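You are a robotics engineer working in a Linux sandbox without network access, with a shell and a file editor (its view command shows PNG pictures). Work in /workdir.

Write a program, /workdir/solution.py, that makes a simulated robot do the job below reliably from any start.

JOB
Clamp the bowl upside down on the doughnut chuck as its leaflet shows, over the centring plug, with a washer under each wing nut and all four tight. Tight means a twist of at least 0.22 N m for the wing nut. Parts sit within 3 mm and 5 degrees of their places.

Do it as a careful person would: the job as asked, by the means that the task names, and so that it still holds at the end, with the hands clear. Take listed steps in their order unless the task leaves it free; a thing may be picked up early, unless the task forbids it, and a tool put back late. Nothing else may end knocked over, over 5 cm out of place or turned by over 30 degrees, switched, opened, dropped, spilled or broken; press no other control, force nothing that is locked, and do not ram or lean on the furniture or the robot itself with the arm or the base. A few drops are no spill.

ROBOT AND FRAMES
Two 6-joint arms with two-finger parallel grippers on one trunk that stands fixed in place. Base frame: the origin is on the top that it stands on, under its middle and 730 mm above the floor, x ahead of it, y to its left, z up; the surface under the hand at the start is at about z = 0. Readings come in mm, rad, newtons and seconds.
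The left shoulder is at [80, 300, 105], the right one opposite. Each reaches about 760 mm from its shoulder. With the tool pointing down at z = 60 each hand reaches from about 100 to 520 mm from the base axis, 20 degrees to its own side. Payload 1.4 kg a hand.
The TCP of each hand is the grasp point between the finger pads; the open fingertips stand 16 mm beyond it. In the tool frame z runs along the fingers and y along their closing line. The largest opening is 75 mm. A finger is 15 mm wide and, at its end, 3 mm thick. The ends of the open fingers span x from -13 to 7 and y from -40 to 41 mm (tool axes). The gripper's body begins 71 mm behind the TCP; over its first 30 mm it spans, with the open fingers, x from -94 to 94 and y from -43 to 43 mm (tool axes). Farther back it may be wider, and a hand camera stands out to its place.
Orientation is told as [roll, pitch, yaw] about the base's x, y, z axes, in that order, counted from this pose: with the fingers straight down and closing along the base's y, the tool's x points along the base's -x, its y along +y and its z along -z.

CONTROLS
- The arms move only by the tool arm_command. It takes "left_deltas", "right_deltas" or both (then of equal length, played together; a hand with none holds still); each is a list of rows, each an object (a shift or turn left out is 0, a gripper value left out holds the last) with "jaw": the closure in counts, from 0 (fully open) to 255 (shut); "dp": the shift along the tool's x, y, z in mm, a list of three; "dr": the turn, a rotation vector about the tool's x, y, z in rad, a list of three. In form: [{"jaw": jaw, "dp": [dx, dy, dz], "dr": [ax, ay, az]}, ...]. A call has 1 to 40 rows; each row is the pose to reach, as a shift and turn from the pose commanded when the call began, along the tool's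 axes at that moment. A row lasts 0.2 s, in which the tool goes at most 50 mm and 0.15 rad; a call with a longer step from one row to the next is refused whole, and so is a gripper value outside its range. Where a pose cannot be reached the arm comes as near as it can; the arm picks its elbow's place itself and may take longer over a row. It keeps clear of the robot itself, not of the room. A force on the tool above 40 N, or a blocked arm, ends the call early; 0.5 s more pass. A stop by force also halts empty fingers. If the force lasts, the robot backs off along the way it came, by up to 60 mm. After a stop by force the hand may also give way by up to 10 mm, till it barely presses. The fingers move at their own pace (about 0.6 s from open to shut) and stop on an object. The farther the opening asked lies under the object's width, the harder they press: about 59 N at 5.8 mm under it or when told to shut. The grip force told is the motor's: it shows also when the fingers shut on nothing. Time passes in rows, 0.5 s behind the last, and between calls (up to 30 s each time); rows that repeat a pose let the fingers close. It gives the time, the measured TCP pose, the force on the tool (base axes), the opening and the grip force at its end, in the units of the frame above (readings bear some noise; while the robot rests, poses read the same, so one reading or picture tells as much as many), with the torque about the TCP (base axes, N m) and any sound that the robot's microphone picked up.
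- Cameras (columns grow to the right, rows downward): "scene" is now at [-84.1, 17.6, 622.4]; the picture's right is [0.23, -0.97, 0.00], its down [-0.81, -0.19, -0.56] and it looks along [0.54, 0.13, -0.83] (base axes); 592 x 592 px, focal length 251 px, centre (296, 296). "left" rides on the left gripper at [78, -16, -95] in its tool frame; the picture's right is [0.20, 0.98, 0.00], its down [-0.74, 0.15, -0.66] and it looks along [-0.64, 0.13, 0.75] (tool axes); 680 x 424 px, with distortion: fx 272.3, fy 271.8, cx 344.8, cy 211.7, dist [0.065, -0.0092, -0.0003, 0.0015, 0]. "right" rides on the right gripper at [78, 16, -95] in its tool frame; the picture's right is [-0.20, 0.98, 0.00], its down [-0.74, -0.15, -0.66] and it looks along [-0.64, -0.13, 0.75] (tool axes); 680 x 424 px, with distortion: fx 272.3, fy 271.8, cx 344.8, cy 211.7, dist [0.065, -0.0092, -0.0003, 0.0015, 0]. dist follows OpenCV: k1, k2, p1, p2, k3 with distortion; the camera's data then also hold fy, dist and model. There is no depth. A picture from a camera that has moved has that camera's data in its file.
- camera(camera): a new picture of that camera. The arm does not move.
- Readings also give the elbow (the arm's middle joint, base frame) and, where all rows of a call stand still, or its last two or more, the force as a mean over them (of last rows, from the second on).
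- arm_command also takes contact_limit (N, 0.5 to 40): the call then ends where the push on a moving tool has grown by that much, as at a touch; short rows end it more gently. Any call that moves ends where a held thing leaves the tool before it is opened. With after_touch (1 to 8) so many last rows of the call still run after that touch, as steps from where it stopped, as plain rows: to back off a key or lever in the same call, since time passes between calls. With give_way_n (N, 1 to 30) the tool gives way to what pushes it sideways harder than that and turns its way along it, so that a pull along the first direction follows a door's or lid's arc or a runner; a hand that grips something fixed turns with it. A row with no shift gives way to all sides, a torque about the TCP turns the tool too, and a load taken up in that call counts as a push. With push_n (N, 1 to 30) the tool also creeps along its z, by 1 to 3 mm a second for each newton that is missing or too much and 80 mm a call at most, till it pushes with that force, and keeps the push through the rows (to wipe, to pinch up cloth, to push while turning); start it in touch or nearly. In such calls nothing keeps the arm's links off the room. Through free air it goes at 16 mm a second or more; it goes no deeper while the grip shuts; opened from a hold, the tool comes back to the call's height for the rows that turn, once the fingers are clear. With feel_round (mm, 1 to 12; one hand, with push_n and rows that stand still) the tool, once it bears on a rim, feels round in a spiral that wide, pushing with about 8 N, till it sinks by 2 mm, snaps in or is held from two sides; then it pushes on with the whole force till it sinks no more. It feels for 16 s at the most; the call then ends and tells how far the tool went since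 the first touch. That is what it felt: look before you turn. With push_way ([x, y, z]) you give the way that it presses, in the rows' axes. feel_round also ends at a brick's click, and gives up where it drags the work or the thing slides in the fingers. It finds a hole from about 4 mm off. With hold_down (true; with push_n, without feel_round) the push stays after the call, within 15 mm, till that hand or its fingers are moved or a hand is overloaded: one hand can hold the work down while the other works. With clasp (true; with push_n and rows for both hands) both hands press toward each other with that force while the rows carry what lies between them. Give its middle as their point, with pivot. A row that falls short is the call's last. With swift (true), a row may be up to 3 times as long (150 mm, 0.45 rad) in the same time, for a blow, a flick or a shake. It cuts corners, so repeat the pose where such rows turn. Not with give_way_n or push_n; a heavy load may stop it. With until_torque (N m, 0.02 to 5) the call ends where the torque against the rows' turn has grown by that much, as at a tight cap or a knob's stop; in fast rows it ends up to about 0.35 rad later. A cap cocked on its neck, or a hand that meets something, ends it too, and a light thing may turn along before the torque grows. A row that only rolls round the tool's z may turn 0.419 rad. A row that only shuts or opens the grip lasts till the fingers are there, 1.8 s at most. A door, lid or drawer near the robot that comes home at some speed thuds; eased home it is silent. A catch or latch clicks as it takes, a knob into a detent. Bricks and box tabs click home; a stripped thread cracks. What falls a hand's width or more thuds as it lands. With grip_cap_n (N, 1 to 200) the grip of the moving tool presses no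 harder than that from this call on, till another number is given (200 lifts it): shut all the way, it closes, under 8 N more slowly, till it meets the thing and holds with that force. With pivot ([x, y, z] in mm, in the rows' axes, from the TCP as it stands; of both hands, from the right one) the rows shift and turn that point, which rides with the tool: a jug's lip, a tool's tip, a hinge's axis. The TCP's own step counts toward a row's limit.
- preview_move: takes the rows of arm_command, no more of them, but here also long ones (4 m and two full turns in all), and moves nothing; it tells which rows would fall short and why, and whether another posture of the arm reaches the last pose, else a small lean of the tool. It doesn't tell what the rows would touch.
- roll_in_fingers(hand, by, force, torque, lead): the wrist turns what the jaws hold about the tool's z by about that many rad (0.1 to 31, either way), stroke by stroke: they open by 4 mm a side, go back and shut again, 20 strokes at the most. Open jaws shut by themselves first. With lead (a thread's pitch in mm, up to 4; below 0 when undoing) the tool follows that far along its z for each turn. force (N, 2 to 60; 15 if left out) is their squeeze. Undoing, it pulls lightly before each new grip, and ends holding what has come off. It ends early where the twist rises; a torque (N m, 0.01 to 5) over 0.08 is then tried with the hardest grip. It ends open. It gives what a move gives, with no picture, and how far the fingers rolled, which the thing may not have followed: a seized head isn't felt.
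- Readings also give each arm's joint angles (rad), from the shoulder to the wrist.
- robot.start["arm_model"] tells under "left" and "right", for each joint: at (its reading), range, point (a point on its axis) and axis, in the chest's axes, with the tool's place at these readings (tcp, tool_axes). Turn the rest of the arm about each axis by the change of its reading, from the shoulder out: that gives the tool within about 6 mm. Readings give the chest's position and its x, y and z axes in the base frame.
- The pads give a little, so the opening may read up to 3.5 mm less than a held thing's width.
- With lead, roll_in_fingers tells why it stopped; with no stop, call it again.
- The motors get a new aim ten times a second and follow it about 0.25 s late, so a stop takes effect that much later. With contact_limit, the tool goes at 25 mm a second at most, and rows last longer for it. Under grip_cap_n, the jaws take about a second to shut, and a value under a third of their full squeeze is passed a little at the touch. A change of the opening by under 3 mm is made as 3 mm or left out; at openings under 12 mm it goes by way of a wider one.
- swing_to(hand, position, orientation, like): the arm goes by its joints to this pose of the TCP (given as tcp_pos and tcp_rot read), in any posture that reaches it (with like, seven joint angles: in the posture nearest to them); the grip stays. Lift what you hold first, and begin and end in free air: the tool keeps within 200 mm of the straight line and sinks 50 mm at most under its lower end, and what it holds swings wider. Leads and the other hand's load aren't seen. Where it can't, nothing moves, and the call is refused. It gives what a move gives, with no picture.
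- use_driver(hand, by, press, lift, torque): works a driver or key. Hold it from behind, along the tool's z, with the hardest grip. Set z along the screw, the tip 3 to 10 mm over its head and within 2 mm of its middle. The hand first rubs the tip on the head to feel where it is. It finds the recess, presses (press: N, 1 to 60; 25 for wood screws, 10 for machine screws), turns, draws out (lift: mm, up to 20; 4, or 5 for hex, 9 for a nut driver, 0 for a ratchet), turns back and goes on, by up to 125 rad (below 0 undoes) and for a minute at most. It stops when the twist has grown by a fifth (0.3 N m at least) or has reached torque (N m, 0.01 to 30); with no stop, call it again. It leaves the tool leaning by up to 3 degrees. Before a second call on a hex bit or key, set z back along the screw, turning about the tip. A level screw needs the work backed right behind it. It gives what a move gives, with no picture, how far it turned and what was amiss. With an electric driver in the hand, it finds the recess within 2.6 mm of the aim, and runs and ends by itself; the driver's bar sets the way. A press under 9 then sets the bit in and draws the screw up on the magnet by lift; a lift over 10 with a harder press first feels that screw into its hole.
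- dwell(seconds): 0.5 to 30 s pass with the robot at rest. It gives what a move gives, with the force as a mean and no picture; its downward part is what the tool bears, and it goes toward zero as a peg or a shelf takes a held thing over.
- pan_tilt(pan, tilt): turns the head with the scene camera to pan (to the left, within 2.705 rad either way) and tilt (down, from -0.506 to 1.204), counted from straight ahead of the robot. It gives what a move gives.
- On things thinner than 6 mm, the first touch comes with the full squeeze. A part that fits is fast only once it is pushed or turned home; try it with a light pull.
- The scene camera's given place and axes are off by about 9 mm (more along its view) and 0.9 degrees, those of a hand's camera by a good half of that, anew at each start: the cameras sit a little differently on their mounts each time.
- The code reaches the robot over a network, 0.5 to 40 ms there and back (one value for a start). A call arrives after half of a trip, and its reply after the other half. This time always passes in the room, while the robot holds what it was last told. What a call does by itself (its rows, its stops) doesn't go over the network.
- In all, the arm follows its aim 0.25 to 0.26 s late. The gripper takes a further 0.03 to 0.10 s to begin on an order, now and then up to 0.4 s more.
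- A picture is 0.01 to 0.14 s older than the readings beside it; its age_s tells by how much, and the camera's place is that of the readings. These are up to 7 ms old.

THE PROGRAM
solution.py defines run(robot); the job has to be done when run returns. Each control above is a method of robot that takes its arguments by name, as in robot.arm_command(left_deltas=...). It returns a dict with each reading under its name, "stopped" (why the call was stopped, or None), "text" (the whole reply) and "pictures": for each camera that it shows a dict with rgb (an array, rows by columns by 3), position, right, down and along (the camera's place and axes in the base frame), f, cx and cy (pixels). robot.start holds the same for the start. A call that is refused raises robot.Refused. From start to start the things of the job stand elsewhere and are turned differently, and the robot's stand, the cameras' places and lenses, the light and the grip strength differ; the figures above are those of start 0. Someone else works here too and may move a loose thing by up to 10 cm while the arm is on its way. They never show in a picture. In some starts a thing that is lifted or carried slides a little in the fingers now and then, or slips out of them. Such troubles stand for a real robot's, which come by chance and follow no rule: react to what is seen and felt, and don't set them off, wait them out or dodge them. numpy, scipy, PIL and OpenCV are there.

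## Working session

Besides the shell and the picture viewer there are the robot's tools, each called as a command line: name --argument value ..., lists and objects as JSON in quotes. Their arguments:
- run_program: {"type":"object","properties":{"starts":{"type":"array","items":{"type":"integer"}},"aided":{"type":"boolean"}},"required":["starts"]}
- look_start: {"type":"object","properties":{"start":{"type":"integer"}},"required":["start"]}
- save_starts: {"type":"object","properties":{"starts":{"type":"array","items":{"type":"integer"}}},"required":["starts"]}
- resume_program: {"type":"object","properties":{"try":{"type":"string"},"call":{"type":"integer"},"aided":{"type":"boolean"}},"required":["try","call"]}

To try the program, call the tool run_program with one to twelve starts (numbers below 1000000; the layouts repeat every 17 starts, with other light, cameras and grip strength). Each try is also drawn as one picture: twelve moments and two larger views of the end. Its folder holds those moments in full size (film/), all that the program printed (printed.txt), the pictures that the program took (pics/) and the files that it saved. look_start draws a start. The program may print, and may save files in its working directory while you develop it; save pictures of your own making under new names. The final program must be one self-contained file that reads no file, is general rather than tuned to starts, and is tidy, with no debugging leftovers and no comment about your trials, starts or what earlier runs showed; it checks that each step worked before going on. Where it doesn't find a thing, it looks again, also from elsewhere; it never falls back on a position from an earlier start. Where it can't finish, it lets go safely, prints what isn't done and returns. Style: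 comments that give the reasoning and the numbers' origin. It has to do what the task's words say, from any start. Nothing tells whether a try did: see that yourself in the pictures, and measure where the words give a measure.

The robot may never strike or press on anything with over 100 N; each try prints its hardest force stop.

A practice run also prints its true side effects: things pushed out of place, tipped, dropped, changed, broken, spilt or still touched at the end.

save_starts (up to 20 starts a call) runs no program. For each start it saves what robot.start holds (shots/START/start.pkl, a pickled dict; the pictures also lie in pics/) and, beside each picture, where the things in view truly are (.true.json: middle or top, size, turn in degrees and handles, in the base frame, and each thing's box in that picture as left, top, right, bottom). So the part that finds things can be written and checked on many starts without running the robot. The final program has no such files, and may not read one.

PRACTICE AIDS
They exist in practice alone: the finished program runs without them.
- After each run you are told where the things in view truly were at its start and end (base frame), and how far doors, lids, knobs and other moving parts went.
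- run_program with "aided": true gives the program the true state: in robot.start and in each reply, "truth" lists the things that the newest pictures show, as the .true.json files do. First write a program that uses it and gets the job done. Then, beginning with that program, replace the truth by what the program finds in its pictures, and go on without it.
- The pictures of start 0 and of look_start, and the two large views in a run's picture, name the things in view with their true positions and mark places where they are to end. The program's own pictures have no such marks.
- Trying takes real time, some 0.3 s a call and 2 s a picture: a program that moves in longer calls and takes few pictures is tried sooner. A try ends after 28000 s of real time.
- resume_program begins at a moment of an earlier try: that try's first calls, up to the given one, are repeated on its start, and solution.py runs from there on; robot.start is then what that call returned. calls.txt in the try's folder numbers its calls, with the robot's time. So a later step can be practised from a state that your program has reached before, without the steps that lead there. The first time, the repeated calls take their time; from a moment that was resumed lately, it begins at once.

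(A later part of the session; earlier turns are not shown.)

```bash
cd /workdir && cat src/k_plan.py src/l_hands.py src/m_job.py
```

```text
# ---------------------------------------------------------------- choosing hands and grasps

# A place to put a thing or to take it from: its poses there, how high the hand comes straight down,
# and the cost of each pose.
Stop = collections.namedtuple("Stop", "poses rise extra")
Leg = collections.namedtuple("Leg", "arm thing take grasp width opening put")  # put: None for the thing's own place
Push = collections.namedtuple("Push", "arm thing start end move")  # the tool's poses in the thing's frame; its shift
STRIDE = 15 * DEG
ROUND = rot(Z, -STRIDE * np.arange(24))  # clockwise from above, as a nut goes on
RISE = 40.0
RELAY = 2.5  # the cost of putting a thing down on the way; a lean of 30 degrees costs 0.5 at each end

# Where shut fingertips can push a thing along: the radius of a knob or rim, and the height of what they slide on.
RIMS = {PLUG: [(16, 8), (54, 0)], BOWL: [(24, 44), (62, 0)], RING: [(95, 0)], WASHER: [(12, 0)], NUT: [(10, 0), (19, 0)]}
FINGERTIPS = np.array([(x, y, TIP) for x in (-FINGER_EDGE - 2, FINGER_EDGE) for y in (-3, 3)])
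RUN_UP = 7.0  # they come down so far behind it


def alike(kind):
    """The turns of a thing that change nothing."""
    return ROUND[::24 // kind.turns] if kind.turns else ROUND


def lowered(kind, poses, height=0.0):
    """Poses shifted so that the thing's lowest point is at that height."""
    return shift(z=height - apply(poses, kind.shape.corners)[..., Z].min(axis=-1)) @ poses


class Planner(Survey):
    """Finds the cheapest way to bring a thing to its place, if need be by putting it down and taking it anew."""

    def costs(self, arm, tools, rise, opening, but=None):
        """The cost of coming straight down to each tool pose; infinite where it cannot be done."""
        cost = np.full(tools.shape[:-2], np.inf)
        lean = np.pi - tilt_of(tools)
        near = (lean < 88 * DEG) & (np.linalg.norm(place(tools) - place(SHOULDER[arm.side]), axis=-1) < 790)
        q = arm.posture(np.stack([tools[near], shift(z=rise) @ tools[near]]))
        room = room_left(q).min(axis=0)
        # A thing never lies in the fingers quite as planned, so there is some leeway once it is held.
        leeway = arm.held is not None
        near[near] = fine = room > 0.04 - 0.025 * leeway
        if fine.any():
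            q, opening = q[0, fine], np.broadcast_to(opening, near.shape)[near]
            centres, radii = arm_balls(arm.side, arm.links(q), opening)
            # The fingertips may touch what they stand over; the bulkier a part, the farther it has to stay off.
            clear = distance_to(self.obstacles(arm, but), centres + 3.5 * UP) - 1.35 * radii
            bulk = clear[:, radii > 4].min(axis=1)
            own = own_clearance(arm.side, q, opening)
            # What went wrong in one posture is tried again in another, if there is one.
            unlucky = sum(3 * np.exp(-np.sum((q - past) ** 2, axis=1) / 0.4 ** 2) for past in arm.unlucky)
            cost[near] = np.where(np.minimum(clear.min(axis=1), own) > -3 * leeway, 0.03 / room[fine] + 3 / (np.abs(bulk) + 2) + unlucky
                                  + 0.5 * np.maximum(10 - own, 0) + 0.5 * (lean[near] / 0.52) ** 2, np.inf)
        return cost

    def table(self, kind, stop, grasps=None, but=None):
        """Costs by arm, pose and grasp; of all the kind's grasps, unless others are given."""
        grip = GRIPS[kind]
        grasps, opening = (grip.grasps, grip.openings) if grasps is None else (grasps, grip.opening)
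        tools = stop.poses[:, None] @ grasps
        return np.array([self.costs(arm, tools, stop.rise, opening, but) + np.reshape(stop.extra, (-1, 1))
                         for arm in self.arms.values()])

    def beyond_bench(self, spots):
        """How far spots may be off the top. It is convex, so it lies under all between the things and the robot's feet."""
        known = [place(thing.guess)[:2] for thing in self.calibration.spans if isinstance(thing, Thing) and thing.sights]
        bounds = ConvexHull(known + [place(T)[:2] for T in SHOULDER.values()]).equations
        return (spots[..., :2] @ bounds[:, :2].T + bounds[:, 2]).max(axis=-1)

    def free_spots(self, kind, count):
        """Roomy spots on the bench."""
        spots = np.array(list(itertools.product(range(130, 640, 20), range(-500, 501, 20), [0.0])))
        room = np.minimum.reduce([distance_to(self.obstacles(top=False), spots + 5 * UP),
                                  20 - self.beyond_bench(spots) + kind.shape.radius,
                                  *[np.linalg.norm(spots - place(T) * [1, 1, 0], axis=1) - 130 for T in SHOULDER.values()]])
        merit, chosen = np.minimum(room - kind.shape.radius, 70) - 0.08 * np.abs(spots[:, Y]), []
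        merit[room < kind.shape.radius + 10] = -np.inf
        while len(chosen) < count and merit.max() > -np.inf:
            chosen.append(spots[np.argmax(merit)])
            merit[np.linalg.norm(spots - chosen[-1], axis=1) < (70 if kind.small else 45)] = -np.inf
        return chosen

    def hubs(self, kind, count):
        """Ways to rest a thing on the bench, as pairs of stops: to put it there, and to take it again."""
        pairs = []
        for spot in self.free_spots(kind, count):
            for turn in kind.headings(2 * STRIDE):
                upright = shift(*spot) @ turn @ alike(kind)
                if kind is WASHER:  # the fingertips may stand out below it
                    pairs.append([Stop(shift(z=4) @ upright, RISE, 0), Stop(upright, RISE, 0)])
                    continue
                if kind is not NUT:
                    pairs.append([Stop(upright, RISE, 0)] * 2)
                    continue
                # No hand can turn a nut by the 96 degrees from lying to standing without meeting the
                # bench, but a nut that is let go up to 24 degrees askew falls back on its foot.
                tilts = np.repeat([-24, -16, -8, 0, 8, 16, 24], 2) * DEG
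                askew = lowered(NUT, np.tile(upright, (7, 1, 1)) @ rot(X, tilts))
                pairs.append([Stop(askew, RISE, 8 * tilts ** 2), Stop(upright, RISE, 0)])
                pairs += [[Stop(shift(*spot) @ turn @ rest @ alike(NUT), RISE, 0)] * 2 for rest in NUT.rests[:2]]
        return pairs

    def plan(self, things, goal_costs):
        """The first leg of the cheapest way for one of these things. goal_costs are by arm and grasp."""
        kind = things[0].kind
        grip, arms = GRIPS[kind], list(self.arms.values())
        # Pads that close on the flat ends of a lying nut's boss turn it square, so they may come askew.
        skews = (0, 20, -20) if kind is NUT else (0,)
        turns = np.concatenate([alike(kind) @ shift(z=6) @ rot(Y, skew * DEG) @ shift(z=-6) for skew in skews])
        takes = np.array([self.table(kind, Stop(thing.pose @ turns, RISE, 0), but=thing) for thing in things])
        takes[:, :, len(alike(kind)):] += np.where(grip.widths == BOSS, 1, np.inf)
        for count in (0, 8, 40):
            hubs = self.hubs(kind, count)
            onward = goal_costs[None]
            if hubs:
                puts = [self.table(kind, put) for put, _ in hubs]
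                down = np.array([table.min(axis=1) for table in puts])
                up = np.array([(table if put is take else self.table(kind, take)).min(axis=1)
                               for table, (put, take) in zip(puts, hubs)])
                for _ in range(3):
                    value = RELAY + (up + onward.min(axis=0) + grip.costs).min(axis=(1, 2))
                    onward = np.vstack([goal_costs[None], down + value[:, None, None]])
            total = takes + onward.min(axis=0)[:, None] + grip.costs
            which, a, turn, g = np.unravel_index(np.argmin(total), total.shape)
            if total.min() < (np.inf if count else 2 * RELAY):
                hub = np.argmin(onward[:, a, g]) - 1
                put = None if hub < 0 else hubs[hub][0].poses[np.argmin(puts[hub][a, :, g])]
                return Leg(arms[a], things[which], turns[turn], grip.grasps[g], grip.widths[g], grip.openings[g], put)
        return self.plan_push(things, onward.min(axis=0) + grip.costs)

    def way_to_push(self, thing, move, count):
        """The best of so many random ways to set the shut fingertips behind a thing and push it along, or None.

        Rolled about the fingers, the hand has its camera at the side and can lean farther than for a grasp.
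        """
        def touching(turns, spots):
            corners = apply(turns, FINGERTIPS)
            return shift(*(spots - corners[np.arange(len(turns)), corners[..., Z].argmin(axis=1)]).T) @ turns

        # Friction keeps the fingertips in their place on a rim that they meet up to 25 degrees aslant.
        yaw, lean, roll, aslant = self.rng.uniform((-180, -30, -105, -25), (180, 86, 105, 25), (count, 4)).T * DEG
        turns = pointing(yaw, lean) @ rot(Z, roll)
        radius, height = self.rng.choice(RIMS[thing.kind], count).T
        spots = thing.middle * [1, 1, 0] + place(rot(Z, heading(move) + aslant) @ shift(-radius - 2, 0, height))
        starts, options = touching(turns, spots), [(np.inf, None)]
        for arm in self.arms.values():
            first = (self.costs(arm, starts, 20, 0) + self.costs(arm, shift(*-RUN_UP * unit(move)) @ starts, 20, 0, thing)
                     + 8 * aslant ** 2)
            k = np.repeat(np.argsort(first)[:20], 50)
            # In a narrow place the hand has to swing round the fingertips on the way.
            swings = self.rng.normal(0, (0, 0, 0, 0.08, 0.08, 0.16), (len(k), 6))
            ends, middles = (touching(nudge(share * swings) @ turns[k], spots[k] + share * move) for share in (1, 0.5))
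            costs = first[k] + sum(self.costs(arm, tools, 20, 0, thing) for tools in (middles, ends)) + 3 * np.linalg.norm(swings, axis=1)
            best = np.argmin(costs)
            options.append((costs[best], Push(arm, thing, *inv(thing.pose) @ [starts[k[best]], ends[best]], move)))
        return min(options, key=lambda option: option[0])[1]

    def plan_push(self, things, onward):
        """No hand can take these things where they lie: find a way to push one along the bench to where one can."""
        kind, options = things[0].kind, []
        foot = 12 if kind is NUT else kind.solids[0][1][X]
        for thing, way in itertools.product(things, ROUND[:, :3, X]):
            ends = [(np.inf, thing, way)]
            for length in range(24, 125, 12):
                path = thing.middle * [1, 1, 0] + np.linspace(0, length, 8)[:, None] * way + 5 * UP
                room = distance_to(self.obstacles(but=thing, top=False), path) - foot
                if (self.floor_under(thing.middle) == 0 and room.min() > min(room[0], 3) - 2
                        and self.beyond_bench(path[-1]) < max(25, foot - 10)):
                    takes = self.table(kind, Stop(shift(*length * way) @ thing.pose @ alike(kind), RISE, 0), but=thing)
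                    ends.append(((takes + onward[:, None]).min() + length / 100, thing, length * way))
            options.append(min(ends, key=lambda end: end[0]))
        options = sorted((option for option in options if option[0] < np.inf), key=lambda option: option[0])
        for count, (_, thing, move) in itertools.product((10000, 80000), options):
            push = self.way_to_push(thing, move, count)
            if push:
                return push
        raise Setback(f"no way to bring the {kind.name} to its place")


# ---------------------------------------------------------------- taking and putting

PRESS = 4.5  # what a part is pressed down with: enough to rule over the joints' friction


class Hands(Planner):
    """Takes things up and puts them down, by what the hand's own camera shows just before."""

    def local(self, shot, thing):
        """A thing's pose as the arm will meet it: the arm's remaining error is the same for this picture."""
        if thing not in shot.fits:
            return thing.pose
        pose = self.camera(shot) @ shot.fits[thing].pose
        return pose @ rot(Z, heading((inv(pose) @ thing.pose)[:3, X])) if thing.kind is RING else pose

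    def approach(self, arm, tool, rise, opening=None):
        self.travel(arm, arm.posture(shift(z=rise) @ tool), opening)

    def rise(self, arm, height):
        """Straight up, and where the wrist runs out of travel, leaning."""
        q = arm.posture(between(arm.pose, shift(z=height) @ arm.pose, 4))
        q = q[np.isfinite(q).all(axis=1)]
        if len(q):
            arm.follow(q)

    def holding(self, arm):
        return arm.held is not None and abs(arm.width - arm.held_width) < 0.25 * arm.held_width

    def check_hold(self, arm):
        if not self.holding(arm):
            raise Setback(f"the {arm.held.name} has slipped from the fingers")

    def hover(self, arm, thing, grasp, rise, opening):
        """Bring the hand over a thing that may have been nudged. Returns the thing, entered anew, and the last picture."""
        thing = self.renew(thing)
        # The ring's holes show only from above.
        if thing.kind is RING and not self.check(thing):
            raise Setback("the ring is not where it was")
        for last in (False, True):
            self.approach(arm, thing.pose @ grasp, rise, opening)
            shot = self.look(arm)
            if last or (thing in shot.fits and self.calibration.doubt(thing) < 1.5):
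                return thing, shot
            # It is gone, or dim from this side, or seen too flat. A look from above tells.
            if not self.check(thing, len(thing.sights) + 1):
                raise Setback(f"the {thing.kind.name} is not where it was")

    def push(self, leg):
        """Push a thing along the bench, with the fingertips sliding lightly on what is below them."""
        arm, kind, way = leg.arm, leg.thing.kind, unit(leg.move)
        back = shift(*-RUN_UP * way)
        thing, shot = self.hover(arm, leg.thing, inv(leg.thing.pose) @ back @ leg.thing.pose @ leg.start, 20, 0)
        (start, end), tips = self.local(shot, thing) @ [leg.start, leg.end], (0, 0, TIP)
        arm.glide(shift(z=4) @ back @ start)
        arm.settle(shift(z=4) @ back @ start, tips, within=1.5, height=2, angle=0.05, tries=6)
        arm.follow(arm.posture(back @ start), force=-0.5 * UP, point=tips)
        # The arm gives by up to 10 mm a newton, so it has to lead by all that friction can ask for.
        force = (0.5 + 12 * GRIPS[kind].mass) * way - 0.5 * UP
        arm.follow(arm.posture(between(back @ start, end, int(np.linalg.norm(leg.move) / 4))), force=force, point=tips)
        self.things.remove(thing)
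        self.rise(arm, 20)
        self.check(self.enter(kind, shift(*leg.move) @ thing.pose, kind.spread(12, 0.8)), 2)

    def pick(self, leg):
        arm, kind = leg.arm, leg.thing.kind
        thing, shot = self.hover(arm, leg.thing, leg.take @ leg.grasp, RISE, leg.opening)
        pose = self.local(shot, thing) @ leg.take
        tool = pose @ leg.grasp
        tips = (0, 0, TIP)
        arm.glide(shift(z=12) @ tool)
        arm.settle(shift(z=12) @ tool, tips, within=1.0, tries=5)
        # Fingers that have to come that near the bench are set on it: the joints are soft enough for that.
        lowest = apply(tool, [(x, 0, TIP) for x in (-FINGER_EDGE, FINGER_EDGE)])[:, Z].min() - self.floor_under(thing.middle)
        arm.glide(shift(z=-lowest - 2) @ tool if lowest < 2 else tool, stride=4)
        if lowest >= 2:
            arm.settle(tool, tips, within=1.5, height=0.9, angle=0.03, tries=3)
        arm.shut(GRIPS[kind].squeeze)
        self.things.remove(thing)
        # The pads centre the thing and square it; where it lies along them stays as it was.
        arm.held, arm.hold, arm.held_width = kind, inv(leg.grasp), arm.width
        arm.hold[[X, Z], 3] = (inv(arm.pose) @ pose)[[X, Z], 3]
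        if abs(arm.width - leg.width) > 3.5:
            arm.open(leg.opening)
            self.rise(arm, RISE)
            self.make_sure(kind, pose)
            raise Setback(f"the fingers closed to {arm.held_width:.0f} mm on the {kind.name}")
        self.rise(arm, RISE)
        self.check_hold(arm)

    def make_sure(self, kind, pose):
        """Enter a thing that should be near a pose, and make sure of it."""
        thing = self.enter(kind, pose, kind.spread(3, 0.15) * [1, 1, 3, 3, 3, 1])
        return thing if self.check(thing) else None

    def look_in_hand(self, arm):
        """Take a picture, and find in it how the held thing lies in the fingers; it may have slid."""
        shot = self.look(arm)
        tool, hand = inv(shot.eye.on_tool(arm.errors)), shot.robot[0]
        # It can swivel about the line between the pads, and slide along them.
        lever = np.eye(6)
        lever[:3, 3:] = np.cross(np.eye(3), place(arm.hold) - (0, 0, 10)).T
        root = turned(tool) @ lever * [1.2, 0.4, 1.2, 0.025, 0.05, 0.025]
        fits = [shot.view.locate(arm.held, [tool @ arm.hold], wide ** 2 * root @ root.T, [hand], self.rng, tries)
                for wide, tries in ((1, 2), (3, 6))]
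        if None not in fits:
            fit = fits[1] if fits[1].support > fits[0].support + 0.06 else fits[0]
            if fit.support > 0.3:
                arm.hold = inv(tool) @ fit.pose
        return shot

    def let_go(self, arm, opening, rise=RISE):
        arm.open(opening)
        self.rise(arm, rise)

    def set_down(self, arm, pose):
        """Rest the held thing on the bench."""
        kind = arm.held
        self.approach(arm, pose @ inv(arm.hold), RISE)
        self.check_hold(arm)
        self.look_in_hand(arm)
        tool = pose @ inv(arm.hold)
        arm.glide(shift(z=6) @ tool)
        arm.glide(shift(z=-2) @ tool, stride=3)
        pose = arm.pose @ arm.hold
        self.let_go(arm, min(arm.width + 15, OPEN))
        # It settles in the nearest of its ways to rest.
        rests = kind.rests[:2] + kind.rests[-1:] if kind is NUT else [np.eye(4)]
        rest = max(rests, key=lambda rest: rest[Z, :3] @ pose[Z, :3])
        pose = shift(*place(pose)[:2]) @ rot(Z, heading(pose[:3, X])) @ shift(*place(rest) * [-1, -1, 0]) @ rest
        thing = self.enter(kind, pose, (3, 3, 0.5, 0.03, 0.03, 0.15) if kind is NUT else kind.spread(3, 0.1))
        self.look(arm)
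        self.check(thing, 2 if kind is NUT else 1)

    def set_aside(self, arm):
        """Put down a thing that lies badly in the fingers, as nearly upright as they can."""
        kind = arm.held
        tools = pointing(STRIDE * np.arange(24)[:, None], np.arange(-35, 66, 2.5) * DEG).reshape(-1, 4, 4)
        poses = lowered(kind, tools @ arm.hold)
        poses[:, :2, 3] = 0
        poses[:, Z, 3] += np.maximum(3 - apply(poses @ inv(arm.hold), FINGER_BALLS[:, :3])[..., Z].min(axis=1), 0)
        poses = np.concatenate([shift(*spot) @ poses for spot in self.free_spots(kind, 12)] or [poses[:0]])
        costs = self.costs(arm, poses @ inv(arm.hold), RISE, arm.width + 15) + (kind is not NUT) * 30 * tilt_of(poses)
        if np.isinf(costs).all():
            raise Setback(f"no room to put the {kind.name} down")
        self.set_down(arm, poses[np.argmin(costs)])

    def fetch(self, kind, goal_costs):
        """Get a thing of this kind into the hand that can bring it to its place, and return that arm."""
        for _ in range(7):
            self.take_stock()
            leg = self.plan([thing for thing in self.all_of(kind) if not thing.done], goal_costs)
            if isinstance(leg, Push):
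                self.push(leg)
                continue
            self.pick(leg)
            if leg.put is None:
                return leg.arm
            self.set_down(leg.arm, leg.put)
        raise Setback(f"the {kind.name} does not come to rest as it should")


# ---------------------------------------------------------------- the job

# Heights of a part's underside over the bench: where it would first touch if it were off its place,
# and where it is let go. The ring is let go early, because the inner finger would meet the bowl.
TOUCH = {PLUG: 58.5, BOWL: 57.0, RING: STUD_TOP, WASHER: STUD_TOP, NUT: STUD_TOP}
RELEASE = {PLUG: CHUCK_TOP - 1, BOWL: CHUCK_TOP - 1, RING: RING_SEAT + 6, WASHER: RING_SEAT + RING_THICKNESS + 5, NUT: STUD_TOP}
HOME = {PLUG: CHUCK_TOP, BOWL: CHUCK_TOP, RING: RING_SEAT, WASHER: RING_SEAT + RING_THICKNESS}
OVER_STUDS = STUD_TOP + 16
# How wide a part is rubbed about in one round after the other, from its start to its end. At 1 the aim
# circles by 2.5 mm and pushes sideways as hard as down, which takes the part some 3 mm round its place.
RUBS = [(0.2, 0.7), (0.7, 1.2), (1.2, 1.5), (1.5, 0.5), (0.5, 0.3)]


class Job(Hands):
    @property
    def chuck(self):
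        return self.all_of(CHUCK)[0]

    def goal(self, kind, at):
        """The stop over the chuck's middle or over one of its studs."""
        poses = self.chuck.pose @ shift(at[X], at[Y], RELEASE[kind]) @ (ROUND if kind is NUT else alike(kind))
        # A far stud asks for more lean than the bench allows where the washer is taken; its hole has play for that.
        tilts = np.repeat([0, 6, 12] if kind is WASHER else [0], len(poses)) * DEG
        return Stop(np.resize(poses, (len(tilts), 4, 4)) @ rot(Y, -tilts), OVER_STUDS - RELEASE[kind], 30 * tilts)

    def goal_costs(self, kind, at, grasps=None):
        """By arm, pose and grasp. The more the tool leans, the flatter its camera sees the place."""
        lean = np.pi - tilt_of(GRIPS[kind].grasps if grasps is None else grasps)
        costs = self.table(kind, self.goal(kind, at), grasps) + (0.2 if kind in (PLUG, BOWL) else 0.8) * (lean / 0.52) ** 3
        if kind is NUT:
            strides = free_strides(costs)
            costs = np.where(strides > 0, costs + 0.4 * (12 - strides) + 10 / (strides + 2), np.inf)
        return costs

    def bring_over(self, kind, at):
        """Fetch a part and hold it over its place. Returns the arm and the part's turn about the upright there."""
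        arm = self.fetch(kind, self.goal_costs(kind, at).min(axis=1))
        costs = self.goal_costs(kind, at, inv(arm.hold)[None])[self.number(arm), :, 0]
        if np.isinf(costs).all():
            raise Setback(f"the {kind.name} lies badly in the fingers")
        goal = self.goal(kind, at)
        pose = goal.poses[np.argmin(costs)]
        self.approach(arm, pose @ inv(arm.hold), goal.rise)
        return arm, shift(z=-RELEASE[kind]) @ inv(self.chuck.pose) @ pose

    def misjudged(self, shot, point):
        """How far off its true place the arm that took this picture will meet a point near the chuck."""
        anchor = next((thing for thing in self.all_of(RING) if thing.done), self.chuck)
        return apply(self.local(shot, anchor) @ inv(anchor.pose), [point])[0] - point

    def aim(self, arm, on_chuck):
        """Look, and bring the held part to just over its place. Returns that place at the bench's height."""
        self.check_hold(arm)
        shot = self.look_in_hand(arm)
        point = place(self.chuck.pose @ on_chuck) + TOUCH[arm.held] * UP
        target = shift(*self.misjudged(shot, point)) @ self.chuck.pose @ on_chuck
        above = shift(z=TOUCH[arm.held] + 4) @ target @ inv(arm.hold)
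        if np.isinf(self.costs(arm, above[None], 0, arm.width))[0]:
            raise Setback(f"the {arm.held.name} has slid too far in the fingers")
        arm.glide(above)
        arm.settle(above, place(arm.hold), within=0.7, tries=8)
        return target

    def height(self, arm, target):
        return place(arm.pose @ arm.hold - target)[Z]

    def lower(self, arm, target, height):
        arm.glide(shift(z=height) @ target @ inv(arm.hold), stride=3)

    def rub(self, arm, target, widths):
        """Press the held part on what holds it up and circle with it, so that a hole finds its stud and does not jam."""
        phase, width = 0.95 * np.arange(20), np.linspace(*widths, 20)
        way = rot(Z, phase)[:, :3, X] * width[:, None]
        poses = shift(*(2.5 * way + (self.height(arm, target) - 1) * UP).T) @ target @ rot(Z, 0.03 * width * np.sin(1.7 * phase))
        arm.follow(arm.posture(poses @ inv(arm.hold)), force=PRESS * (0.8 * way - UP), point=place(arm.hold))

    def work_on(self, arm, target):
        """Bring the held part down over its stud or studs; tells whether it went."""
        kind = arm.held
        # The wrist gives more than its readings tell, so a part that is held up may seem some mm lower.
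        through = 0.4 * TOUCH[kind] + 0.6 * RELEASE[kind]
        self.lower(arm, target, TOUCH[kind] - 6)
        for widths in RUBS:
            if self.height(arm, target) > through:
                self.rub(arm, target, widths)
        went = self.height(arm, target) <= through
        self.lower(arm, target, RELEASE[kind] - 1 if went else TOUCH[kind] + 14)
        return went

    def sits(self, kind, at):
        """Is a part of this kind down in that place? Then it is done: the pin, the plug and the studs leave it no play.

        A part that has not gone on stands some mm higher, or askew. It cannot be lower than its place.
        """
        for thing in self.all_of(kind):
            off = place(inv(self.chuck.pose) @ thing.pose) - at - HOME[kind] * UP
            if np.linalg.norm(off[:2]) < 3.5 and -10 < off[Z] < (2.5 if kind is BOWL else 5) and tilt_of(thing.pose) < 5 * DEG:
                thing.done = True
                return True
        return False

    def seat(self, kind, at=(0, 0, 0)):
        self.take_stock()
        if self.sits(kind, at):
            return
        arm, on_chuck = self.bring_over(kind, at)
        if not any(self.work_on(arm, self.aim(arm, on_chuck)) for _ in range(3)):
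            raise Setback(f"the {kind.name} does not go on")
        self.let_go(arm, arm.width + (7 if kind is RING else 12), OVER_STUDS - RELEASE[kind] + 5)
        thing = self.enter(kind, shift(z=HOME[kind]) @ self.chuck.pose @ level(on_chuck), (2, 2, 3, 0.03, 0.03, 0.01 if kind.turns else 1e-3))
        self.look(arm)
        if not any(self.check(thing, sights) and self.sits(kind, at) for sights in (2, 4)):
            raise Setback(f"the {kind.name} is not in its place")


def free_strides(costs):
    """For each turn of a nut (the second axis), how many strides it can go on from there, half a turn at most."""
    return np.cumprod([np.roll(np.isfinite(costs), -k, axis=1) for k in range(13)], axis=0).sum(axis=0) - 1
```

```bash
cd /workdir && cat src/f_bench.py src/j_survey.py
```

```text
# ---------------------------------------------------------------- the bench and the ways over it

PARKED = np.array([0, -0.6, 1.3, 1.3, 0, 0])  # upright over its own foot: it hides least and blocks nothing
TOP = crate((-2000, -2000, -100), (2000, 2000, 0))
FLOORS = {BOARD: 7.0, CHUCK: CHUCK_TOP, RING: RING_THICKNESS}  # level tops that something may fall on
HEAD_POST = [drum(55, 0, 75), crate((-160, -45, 0), (32, 45, 720))]
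# An arm as boxes on its links: foot, upper arm, forearm, then motor, body, fingers and camera of the hand.
ARM_BOXES = [(0, (-45, -45, -105), (55, 45, 35)), (1, (-45, -45, 0), (45, 45, 310)), (2, (-100, -40, -40), (0, 40, 290)), (6, (-78, -36, -260), (-10, 36, -86)),
             (6, (-96, -62, -86), (8, 62, -48)), (6, (-60, -48, -48), (6, 48, 17)), (6, (0, -32, -122), (102, 32, -78))]


class Thing:
    """A thing for as long as nothing moves it: its pose as fitted, and what was expected of that."""

    def __init__(self, kind, pose, spread):
        self.kind, self.pose, self.guess, self.spread = kind, pose, pose, np.array(spread, float)
        self.sights = []   # the directions from which a hand's camera has seen it
        self.misses = 0    # pictures in a row that should have shown it and did not
        self.done = False  # it is where the job wants it

    @property
    def middle(self):
        return apply(self.pose, [self.kind.shape.middle])[0]

    def obstacles(self):
        return [(to_local @ inv(self.pose), half, bore) for to_local, half, bore in self.kind.solids]


def parked(arm):
    return np.abs(arm.q - PARKED).max() < 0.15


def balls_of(kind, hold):
    """Balls in the tool's frame that fill a held thing."""
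    radius = 3.0 if kind.small else 6.0
    cells = np.unique(np.round(kind.shape.corners / radius / 1.5), axis=0, return_index=True)[1]
    corners = kind.shape.corners[cells]
    inward = np.clip(kind.shape.middle - corners, -radius, radius)
    return np.c_[apply(hold, corners + inward * [0.5, 0.5, 1]), np.full(len(corners), radius)]


class Bench:
    """Where things are thought to be, and moves that keep clear of them."""

    def __init__(self, robot):
        self.arms = {side: Arm(robot, side) for side in SHOULDER}
        self.arms["left"].other, self.arms["right"].other = self.arms["right"], self.arms["left"]
        self.things = []
        self.rng = np.random.default_rng(0)

    def all_of(self, kind):
        return [thing for thing in self.things if thing.kind is kind]

    def number(self, arm):
        return list(self.arms).index(arm.side)

    def walls(self):
        """The leaflet leans on the wall with one corner, and the chuck is fixed square to that wall."""
        if not (self.all_of(LEAFLET) and self.all_of(CHUCK)):
            return []
        leaflet, chuck = (level(self.all_of(kind)[0].pose) for kind in (LEAFLET, CHUCK))
        askew = np.clip(wrap(heading(chuck[:3, X]) - heading(leaflet[:3, X]), np.pi / 2), -0.25, 0.25)
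        return [crate((-2000, 96 + 210 * abs(np.sin(askew)), 0), (2000, 1000, 2000), leaflet @ rot(Z, askew))]

    def floor_under(self, point):
        """The height of what a loose thing there would rest on."""
        tops = [0.0]
        for thing in self.things:
            top = thing.pose[Z, 3] + FLOORS.get(thing.kind, np.inf)
            if top < point[Z] + 4 and distance_to(thing.obstacles()[:1], np.array([[*point[:2], top - 1]]))[0] < 0:
                tops.append(top)
        return max(tops)

    def obstacles(self, arm=None, but=None, top=True):
        """All that is in the way; for an arm, also the other one, which is parked while it works."""
        found = [TOP] * top + HEAD_POST + self.walls()
        if arm:
            found += [crate(low, high, arm.other.links(PARKED)[link]) for link, low, high in ARM_BOXES]
        return found + [o for thing in self.things if thing is not but for o in thing.obstacles()]

    def clearance(self, arm, q, opening, obstacles, load=None):
        centres, radii = arm_balls(arm.side, arm.links(q), opening, load)
        # The arm knows where its own foot is, so a third of the margin will do there.
        return np.minimum((distance_to(obstacles, centres) - radii).min(axis=-1), 3 * own_clearance(arm.side, q, opening))

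    def travel(self, arm, goal, opening=None, margin=22.0):
        """Go to a posture by a free way. The other arm is parked first."""
        if np.isnan(goal).any():
            raise Setback(f"out of the {arm.side} arm's reach")
        if goal is not PARKED:
            self.park(arm.other)
        obstacles = self.obstacles(arm)
        load = None if arm.held is None else balls_of(arm.held, arm.hold)
        width = max(arm.width, opening or 0)
        ends = np.array([arm.q, goal])
        room = self.clearance(arm, ends, width, obstacles, load)

        def free(way):
            # An end may lie closer to something than the margin; the way then has to gain room from it.
            from_ends = np.linalg.norm(way[:, None] - ends, axis=2)
            needed = np.minimum(margin, (room - 1 + 40 * from_ends).min(axis=1))
            return self.clearance(arm, way, width, obstacles, load) > needed

        # Loose things may have been moved, so a long way leads over them: with the upper arm drawn back.
        corners = [arm.q, goal]
        tips = place(forward(arm.side, ends))
        if np.linalg.norm(tips[0] - tips[1]) > 90:
            high = np.clip(ends + np.outer(np.clip(170 - tips[:, Z], 0, 130) / 400, [0, -1, 0, 1, 0, 0]),
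                           LOWEST + 0.06, HIGHEST - 0.06)
            corners[1:1] = high[free(high)]
        way = [arm.q] + [q for a, b in zip(corners, corners[1:]) for q in connect(a, b, free, self.rng)[1:]]
        arm.follow(way[1:], opening=opening, pace=1.0 if arm.held is None else 0.6)
        # Near the stretched arm the controller settles on other joint angles, so it is the hand that is checked.
        if (np.abs(gap(*forward(arm.side, np.array([arm.q, goal])))) > np.repeat([20, 0.08], 3)).any():
            arm.rest()
            raise Setback(f"the {arm.side} arm has not arrived")

    def park(self, arm):
        if not parked(arm):
            self.travel(arm, PARKED, margin=30)

    def viewpoints(self, arm, target, distance, margin):
        """Postures from which the hand's camera has a free view of a point, with their lines of sight."""
        n, rng = 3000, self.rng
        # The fingers fill the picture's lower half, so the point has to show in the upper one.
        u, v = rng.uniform(-0.65, 0.65, n), rng.uniform(0.25, 0.5, n)
        ray = rot(Z, rng.uniform(-np.pi, np.pi, n)) @ rot(X, np.pi - rng.uniform(0, 60, n) * DEG)
        camera = (shift(*target) @ ray @ shift(z=-rng.uniform(*distance, n)) @ rot(Z, rng.uniform(-np.pi, np.pi, n))
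                  @ rot(X, -v) @ rot(Y, -u))
        q = arm.posture(camera @ inv(arm.mount))
        good = np.flatnonzero((room_left(q) > 0.08) & (q[:, 1] > -0.9) & (q[:, 2] < 2.6))[:300]
        q, eye, sight, obstacles = q[good], place(camera[good]), ray[good, :3, Z], self.obstacles(arm)
        line = np.linspace(eye, target - 65 * sight, 15)
        good = (self.clearance(arm, q, OPEN, obstacles) > margin) & (distance_to(obstacles, line).min(axis=0) > 0)
        return q[good], sight[good]


# ---------------------------------------------------------------- knowing where everything is

# In the order in which they hide each other least.
STOCK = {LEAFLET: 1, RING: 1, CHUCK: 1, BOARD: 1, BOWL: 1, PLUG: 1, REST: 1, WASHER: 4, NUT: 4}
SPOTS = np.array([(x, y, 0) for x in range(-50, 900, 50) for y in range(-750, 751, 50)], float)


class Survey(Lookout):
    """Keeps the list of things true: sights them in every picture, and searches for those that are missing."""

    def __init__(self, robot):
        super().__init__(robot)
        self.leads = []                   # (merit, kind, pose) of what may be a missing thing
        self.seen = np.zeros(len(SPOTS))  # how well each spot of the bench has been searched
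        self.lost_at = {}                 # where a kind was last known to be
        self.decoys = []                  # where something looked like a missing thing from one side only

    def enter(self, kind, pose, spread):
        self.things.append(Thing(kind, pose, spread))
        self.calibration.enter(self.things[-1])
        return self.things[-1]

    def revise(self, thing, pose, spread):
        """Note that a thing has been moved to a pose."""
        thing.pose, thing.guess, thing.spread, thing.sights = pose, pose, np.array(spread), []
        self.calibration.enter(thing)

    def renew(self, thing):
        """Enter a thing anew, as one that may have been nudged since it was seen."""
        self.things.remove(thing)
        return self.enter(thing.kind, thing.pose, (2.5, 2.5, 0.6, 0.03, 0.03, 0.1 if thing.kind.turns else 1e-3))

    def lose(self, thing):
        if thing in self.things:
            self.things.remove(thing)
            self.note_loss(thing.kind, thing.middle)

    def note_loss(self, kind, point):
        self.lost_at[kind] = point * [1, 1, 0]
        self.seen[:] = 0

    def missing(self, kind):
        return STOCK[kind] - len(self.all_of(kind)) - sum(arm.held is kind for arm in self.arms.values())

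    def record(self, shot, thing, fit):
        shot.fits[thing] = fit
        self.calibration.add(shot.eye, thing.kind, thing, fit)
        thing.misses = 0
        if shot.eye.name != "scene":
            thing.sights.append(unit(thing.middle - place(self.camera(shot))))

    def adopt(self, shot, kind, fit):
        """Enter a thing that was spotted, as resting on a level surface."""
        pose = self.camera(shot) @ fit.pose
        if kind.give is FLAT:
            pose = level(pose)
            pose[Z, 3] = self.floor_under(place(pose))
        thing = self.enter(kind, pose, kind.spread(40, 1.0))
        self.record(shot, thing, fit)
        self.calibration.adjust()
        return thing

    def sight(self, shot, thing):
        """Fit a known thing near where it should show. Bare bench gives a support near 0.1, clutter 0.3."""
        kind, blockers = thing.kind, self.blockers(shot, thing)
        guess, spread = self.calibration.expect(shot.eye, kind, thing.pose, thing)
        distance = np.linalg.norm(apply(guess, [kind.shape.middle]))
        shown = shot.view.trace(kind.shape, guess, blockers, 60)[-1]
        if distance > (300 if kind.small else 1000 if shot.eye.name == "scene" else 650) or shown < (0.35 if kind.small else 0.2):
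            return
        doubt = np.sqrt(np.trace(spread[:3, :3]))
        fit = shot.view.locate(kind, [guess], spread, blockers, self.rng, tries=4 if doubt > 2 else 2)
        if fit and fit.merit > (0.28 if kind is NUT and doubt < 4 else 0.42):
            self.record(shot, thing, fit)
            if doubt > 4:
                self.calibration.adjust()
        elif shown > 0.75 and distance < 450:
            thing.misses += 1

    def look(self, arm=None):
        """Take a picture and learn from it where things are, where they have gone, and where to look for them."""
        shot = self.shoot(arm)
        for thing in sorted(self.things, key=lambda thing: (thing.kind.small, -len(thing.sights))):
            self.sight(shot, thing)
            if thing.misses >= 3 and not (thing.done or thing.kind.small or thing.kind in (CHUCK, LEAFLET)):
                self.lose(thing)
        if shot.fits:
            self.calibration.adjust(1)
        return shot

    def note_leads(self, shot, kinds):
        for kind in kinds:
            if self.missing(kind) > 0:
                self.leads += [(fit.merit, kind, self.camera(shot) @ fit.pose) for fit in self.spot(shot, kind, count=5)]

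    def look_at(self, target, distances, unlike=()):
        """Look at a point with a hand's camera: from high above, where bare metal shows bright, but unlike earlier sights."""
        for farther in (1, 1.4, 2):
            options = []
            for arm in self.arms.values():
                if arm.held is None:
                    q, sight = self.viewpoints(arm, target, np.multiply(distances, farther), 45)
                    alike = np.max(sight @ np.reshape([*unlike, UP], (-1, 3)).T, axis=1, initial=-1)
                    cost = (np.arccos(-sight[:, Z]) + 1.5 * np.maximum(0.5 - np.arccos(alike.clip(-1, 1)), 0)
                            + 0.04 * np.linalg.norm(q - arm.q, axis=1))
                    options += [(cost[k], arm, q[k]) for k in np.argsort(cost)[:1]]
            if options:
                _, arm, q = min(options, key=lambda option: option[0])
                self.travel(arm, q, opening=OPEN, margin=35)
                return self.look(arm)
        return None

    def look_closely(self, kind, pose, unlike=()):
        return self.look_at(apply(pose, [kind.shape.middle])[0], (175, 215) if kind.small else (230, 300), unlike)

    def check(self, thing, sights=1):
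        """Look at a thing until it has been seen so often; lose it if three pictures do not show it."""
        tried = list(thing.sights)
        for _ in range(sights + 2):
            if len(thing.sights) >= sights or thing not in self.things:
                break
            shot = self.look_closely(thing.kind, thing.pose, tried)
            if shot:
                tried.append(unit(thing.middle - place(self.camera(shot))))
        if not thing.sights:
            self.lose(thing)
        return thing in self.things

    def search_further(self, kind):
        """Look at the part of the bench that is likeliest to hold the kind and has been searched least."""
        known = np.array([thing.middle for thing in self.things])
        near = self.lost_at.get(kind, np.median(known, axis=0))
        reach = np.min([np.linalg.norm(SPOTS - place(T), axis=1) for T in SHOULDER.values()], axis=0)
        likely = np.exp(-np.linalg.norm(SPOTS - near, axis=1) / 250) * (reach < 780) * (distance_to(self.obstacles(top=False), SPOTS) > 0)
        apart = np.linalg.norm(SPOTS[:, None] - SPOTS, axis=2)
        best = np.argmax(np.exp(-(apart / 110) ** 2) @ (likely * np.exp(-self.seen)))
        shot = self.look_at(SPOTS[best], (260, 330))
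        self.seen += np.exp(-(apart[best] / 80) ** 2)
        return shot

    def note_searched(self, shot):
        points = apply(inv(self.camera(shot)), SPOTS)
        shown = shot.view.in_sight(points, self.blockers(shot), border=20)
        self.seen += 3 * shown * (self.camera(shot)[Z, 3] / np.linalg.norm(points, axis=1)) ** 8

    def spot_anywhere(self, shot, kind):
        """What has been lost may have fallen on something else."""
        fits = self.spot(shot, kind)
        for thing in self.things:
            if kind in self.lost_at and thing.kind in FLOORS and thing in shot.fits:
                floor = thing.pose[Z, 3] + FLOORS[thing.kind]
                fits += [fit for fit in self.spot(shot, kind, floor)
                         if abs(self.floor_under(place(self.camera(shot) @ fit.pose)) - floor) < 1]
        return sorted(fits, key=lambda fit: -fit.merit)

    def find(self, kind):
        """Search for one more thing of a kind: follow the best lead, or else look where no picture has looked."""
        for _ in range(24):
            self.leads = [(merit, k, pose) for merit, k, pose in self.leads if merit > (0.33 if k is NUT else 0.45)
                          and all(np.linalg.norm(place(pose) - thing.middle) > 1.3 * k.shape.radius for thing in self.all_of(k))]
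            mine = [lead for lead in self.leads if lead[1] is kind]
            if mine:
                pose = max(mine, key=lambda lead: lead[0])[2]
                shot = self.look_closely(kind, pose)
            else:
                shot = self.search_further(kind)
            found = []
            if shot:
                self.note_searched(shot)
                self.note_leads(shot, [other for other in (BOARD, BOWL, PLUG, REST) if other is not kind])
                for fit in self.spot_anywhere(shot, kind):
                    at = self.camera(shot) @ fit.pose
                    if fit.merit > (0.45 if kind is NUT else 0.58) and np.linalg.norm(place(fit.pose)) < (270 if kind.small else 450):
                        taken = [thing.middle for thing in self.all_of(kind)] + self.decoys
                        if self.missing(kind) > 0 and all(np.linalg.norm(place(at) - point) > kind.shape.radius for point in taken):
                            found.append(self.adopt(shot, kind, fit))
                    else:
                        self.leads.append((fit.merit, kind, at))
            for thing in found:
                if kind.small and self.check(thing, 2) and len(thing.sights) < 2:
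                    self.things.remove(thing)
                    self.decoys.append(thing.middle)
            if mine:
                self.leads = [lead for lead in self.leads if lead[1] is not kind or np.linalg.norm(place(lead[2] - pose)) > 25]
            if self.missing(kind) <= 0:
                return
        self.decoys = []
        raise Setback(f"no {kind.name} to be found")

    def take_stock(self):
        """See to it that all things of the job are known."""
        for kind in (RING, CHUCK, BOARD, BOWL, PLUG, WASHER, NUT):
            if kind is WASHER and self.missing(kind) > 0:
                self.look_at_pegs()
            if self.missing(kind) > 0:
                self.find(kind)

    def look_at_pegs(self):
        """Which pegs hold washers? The board may have been moved, so it is all looked at afresh."""
        board = self.all_of(BOARD)[0]
        self.things = [thing for thing in self.things if thing is not board and not
                       (thing.kind is WASHER and abs(thing.pose[Z, 3] - PEG_SHOULDER) < 3)]
        if not self.check(self.enter(BOARD, board.pose, BOARD.spread(10, 0.1)), 2):
            self.find(BOARD)
        hoped, tried = [self.enter(WASHER, self.all_of(BOARD)[0].pose @ shift(x, y, PEG_SHOULDER), (1.5, 1.5, 0.5, 0.02, 0.02, 1e-3))
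                        for x, y, _ in PEGS], []
        for washer in hoped * 2:
            if not washer.sights and washer.misses < 2:
                shot = self.look_closely(WASHER, washer.pose, tried)
                tried += [unit(washer.middle - place(self.camera(shot)))] if shot else []
        self.things = [thing for thing in self.things if thing.sights or thing not in hoped]

    def overview(self):
        """Find the large things with the head's camera, before and after the arms have made way."""
        shots = [self.develop(self.robot.start["pictures"]["scene"], None)]
        for arm in self.arms.values():
            arm.follow([np.r_[arm.q[0], PARKED[1:]], PARKED])
        for pans in ((0.45, -0.45), (0, 0.9, -0.9)):
            for pan in pans:
                self.robot.pan_tilt(pan=pan, tilt=0.95)
                shots.append(self.shoot())
            for kind, enough in ((LEAFLET, 0.42), (RING, 0.6), (CHUCK, 0.55), (BOARD, 0.6), (BOWL, 0.6), (PLUG, 0.65), (REST, 0.55)):
                if self.missing(kind):
                    fits = [(fit, shot) for shot in shots for fit in self.spot(shot, kind, count=4)]
                    fits.sort(key=lambda pair: -pair[0].merit)
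                    self.leads += [(fit.merit, kind, self.camera(shot) @ fit.pose) for fit, shot in fits]
                    if fits and fits[0][0].merit > enough:
                        thing = self.adopt(fits[0][1], kind, fits[0][0])
                        for shot in shots:
                            if thing not in shot.fits:
                                self.sight(shot, thing)
            if not (self.missing(LEAFLET) or self.missing(CHUCK)):
                return
        raise Setback("the chuck and its leaflet are not to be seen")

    def calibrate(self, arm):
        """Look at the large things nearest to the arm from postures as unlike each other as can be."""
        postures = [arm.q]
        for count, rank in enumerate((0, 0, 1, 1, 2, 0, 1)):
            large = sorted((thing for thing in self.things if thing.kind in (CHUCK, RING, BOARD, BOWL, PLUG)),
                           key=lambda thing: np.linalg.norm(thing.middle - place(SHOULDER[arm.side])))
            for farther in (1, 1.4, 2):
                q, _ = self.viewpoints(arm, large[rank % len(large)].middle, np.multiply((230, 320), farther), 50)
                if len(q) > 5:
                    novelty = np.linalg.norm(q[:, None] - postures, axis=2).min(axis=1)
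                    postures.append(q[np.argmax(novelty) if count else np.argmin(novelty)])
                    self.travel(arm, postures[-1], opening=30 if count == 1 else OPEN, margin=50)
                    shot = self.look(arm)
                    if count > 2:
                        self.note_leads(shot, (RING, BOARD, BOWL, PLUG, REST, NUT))
                    break
```

```bash
cd /workdir && cat t41.py; ls runs/052_start17/st/mark*; cat t45.py | head -30; cat src/a_base.py | sed -n 1,60p
```

```text
from t17 import *
def one(s):
    L=world(s); L.__class__=Worker; out=[]; t0=time.time(); C=L.chuck.pose
    for kind,S in [(PLUG,(0,0,0)),(BOWL,(0,0,0)),(RING,(0,0,0))]+[(WASHER,S) for S in STUDS]+[(NUT,S) for S in STUDS]:
        c=L.goal_costs(kind,S); G=L.goal(kind,S); txt=f'[{free_strides(c).max()*15+15}]' if kind is NUT else ''
        try:
            for _ in range(5):
                leg=L.plan([t for t in L.all_of(kind) if not t.done],c.min(1)); L.things.remove(leg.thing)
                if isinstance(leg,Push):
                    T=leg.thing.pose@leg.start; txt+=f'drag{leg.arm.side[0]}{180-tilt_of(T)/DEG:.0f}roll{np.arctan2(T[2,1],-T[2,0])/DEG:.0f}z{T[2,3]:.0f}{leg.move[:2].round()},'
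                    L.enter(kind,shift(*leg.move)@leg.thing.pose,np.ones(6)); continue
                T=leg.thing.pose@leg.take@leg.grasp; a=L.number(leg.arm)
                if leg.put is None:
                    at=G.poses[np.argmin(L.goal_costs(kind,S,leg.grasp[None])[a,:,0])]
                    txt+=f'{leg.arm.side[0].upper()}{180-tilt_of(T)/DEG:.0f}>{180-tilt_of(at@leg.grasp)/DEG:.0f}'; break
                P=leg.put; txt+=f'{leg.arm.side[0]}{180-tilt_of(T)/DEG:.0f}>{180-tilt_of(P@leg.grasp)/DEG:.0f}'+(f't{tilt_of(P)/DEG:.0f}' if kind is NUT else '')+','
                if kind is NUT and tilt_of(P)<.6: P=shift(*place(P)[:2])@rot(Z,heading(P[:3,0]))
                L.enter(kind,P,np.ones(6))
        except Setback: txt+='FAIL'; [L.things.remove(t) for t in [t for t in L.all_of(kind) if not t.done][:1]]
        L.enter(kind,C@shift(S[0],S[1],HOME.get(kind,94)),np.ones(6)).done=True; out.append(txt)
    print(s%17,f'{time.time()-t0:.0f}s',*out[:3],'|',*out[3:7],'|',*out[7:],flush=True)
if __name__=='__main__': Pool(2).map(one,[int(a) for a in sys.argv[1:]] or range(17,34),1)
runs/052_start17/st/mark20.pkl
runs/052_start17/st/mark35.pkl
runs/052_start17/st/mark6.pkl
runs/052_start17/st/mark756.pkl
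runs/052_start17/st/mark907.pkl
from why import *
import collections
def touching(turns, spots):
    corners = apply(turns, FINGERTIPS)
    return shift(*(spots - corners[np.arange(len(turns)), corners[..., Z].argmin(axis=1)]).T) @ turns
def one(a):
    s,kind=a; kind=NAMED[kind]
    L=world(s); thing=L.all_of(kind)[0]; out=[f'{s} {kind.name} {place(thing.pose)}']
    if kind is BOWL: L.things.remove(L.all_of(PLUG)[0])
    arm=L.arms['right' if kind is PLUG else 'left']; rad=heading(thing.middle-place(SHOULDER[arm.side]))/DEG
    foot=kind.solids[0][1][X]
    for h in range(60,301,15):
        way=rot(Z,h*DEG)[:3,X]; row=''
        for length in range(24,161,12):
            path = thing.middle * [1, 1, 0] + np.linspace(0, length, 8)[:, None] * way + 5 * UP
            room = distance_to(L.obstacles(but=thing, top=False), path) - foot
            row+='o' if room.min()<=min(room[0],3)-2 else 'b' if L.beyond_bench(path[-1])>max(25,foot-10) else '#' if np.isfinite(L.table(kind, Stop(shift(*length * way) @ thing.pose @ alike(kind), RISE, 0), but=thing)).any() else '.'
        n=40000
        yaw, lean, roll, aslant = L.rng.uniform((-90, 30, -105, -25), (90, 86, 105, 25), (n, 4)).T * DEG
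        turns = pointing(yaw, lean) @ rot(Z, roll)
        radius, height = L.rng.choice(RIMS[kind], n).T
        spots = thing.middle * [1, 1, 0] + place(rot(Z, h*DEG + aslant) @ shift(-radius - 2, 0, height))
        st=touching(turns,spots); c0=L.costs(arm,st,20,0,thing); c1=L.costs(arm,st,20,0); c2=L.costs(arm,shift(*-7*way)@st,20,0,thing)
        out.append(f'{h} inward {90-abs(wrap((h-rad-180)*DEG))/DEG:.0f} {row} {np.isfinite(c0).sum()} {np.isfinite(c1).sum()} {np.isfinite(c1+c2).sum()} {collections.Counter(radius[np.isfinite(c1+c2)].tolist())}')
    return '\n'.join(out)
for o in Pool(2).map(one,((17,'PLUG'),(17,'BOWL'),(32,'BOWL')),1): print(o)
"""Clamp a bowl on a doughnut chuck: plug, bowl, ring, four washers, four wing nuts.

Lengths are in mm, angles in rad, forces in N; a pose is a 4x4 matrix in the robot's base frame.
"""
import collections
import contextlib
import functools
import itertools
import re

import cv2
import numpy as np
from scipy.linalg import block_diag
from scipy.ndimage import median_filter, uniform_filter
from scipy.spatial import ConvexHull
from scipy.spatial.transform import Rotation

DEG = np.pi / 180
X, Y, Z = 0, 1, 2
UP = np.array([0.0, 0.0, 1.0])


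class Setback(Exception):
    """A step did not work out; it can be tried again after a fresh look."""


class Stopped(Setback):
    """The controller has ended a move early."""


# ---------------------------------------------------------------- poses

def unit(v):
    return v / np.maximum(np.linalg.norm(v, axis=-1, keepdims=True), 1e-12)


def wrap(angle, period=2 * np.pi):
    return (angle + period / 2) % period - period / 2


def rot(axis, angle):
    """Turn about a coordinate axis; an array of angles gives an array of poses."""
    i, j = (axis + 1) % 3, (axis + 2) % 3
    T = np.zeros(np.shape(angle) + (4, 4))
    T[..., axis, axis] = T[..., 3, 3] = 1
    T[..., i, i] = T[..., j, j] = np.cos(angle)
    T[..., j, i] = np.sin(angle)
    T[..., i, j] = -T[..., j, i]
    return T


def shift(x=0.0, y=0.0, z=0.0):
    T = np.zeros(np.broadcast(x, y, z).shape + (4, 4)) + np.eye(4)
    T[..., 0, 3], T[..., 1, 3], T[..., 2, 3] = x, y, z
    return T


def nudge(step):
    """Pose of a step [shift, rotation vector]."""
    step = np.asarray(step, float)
```

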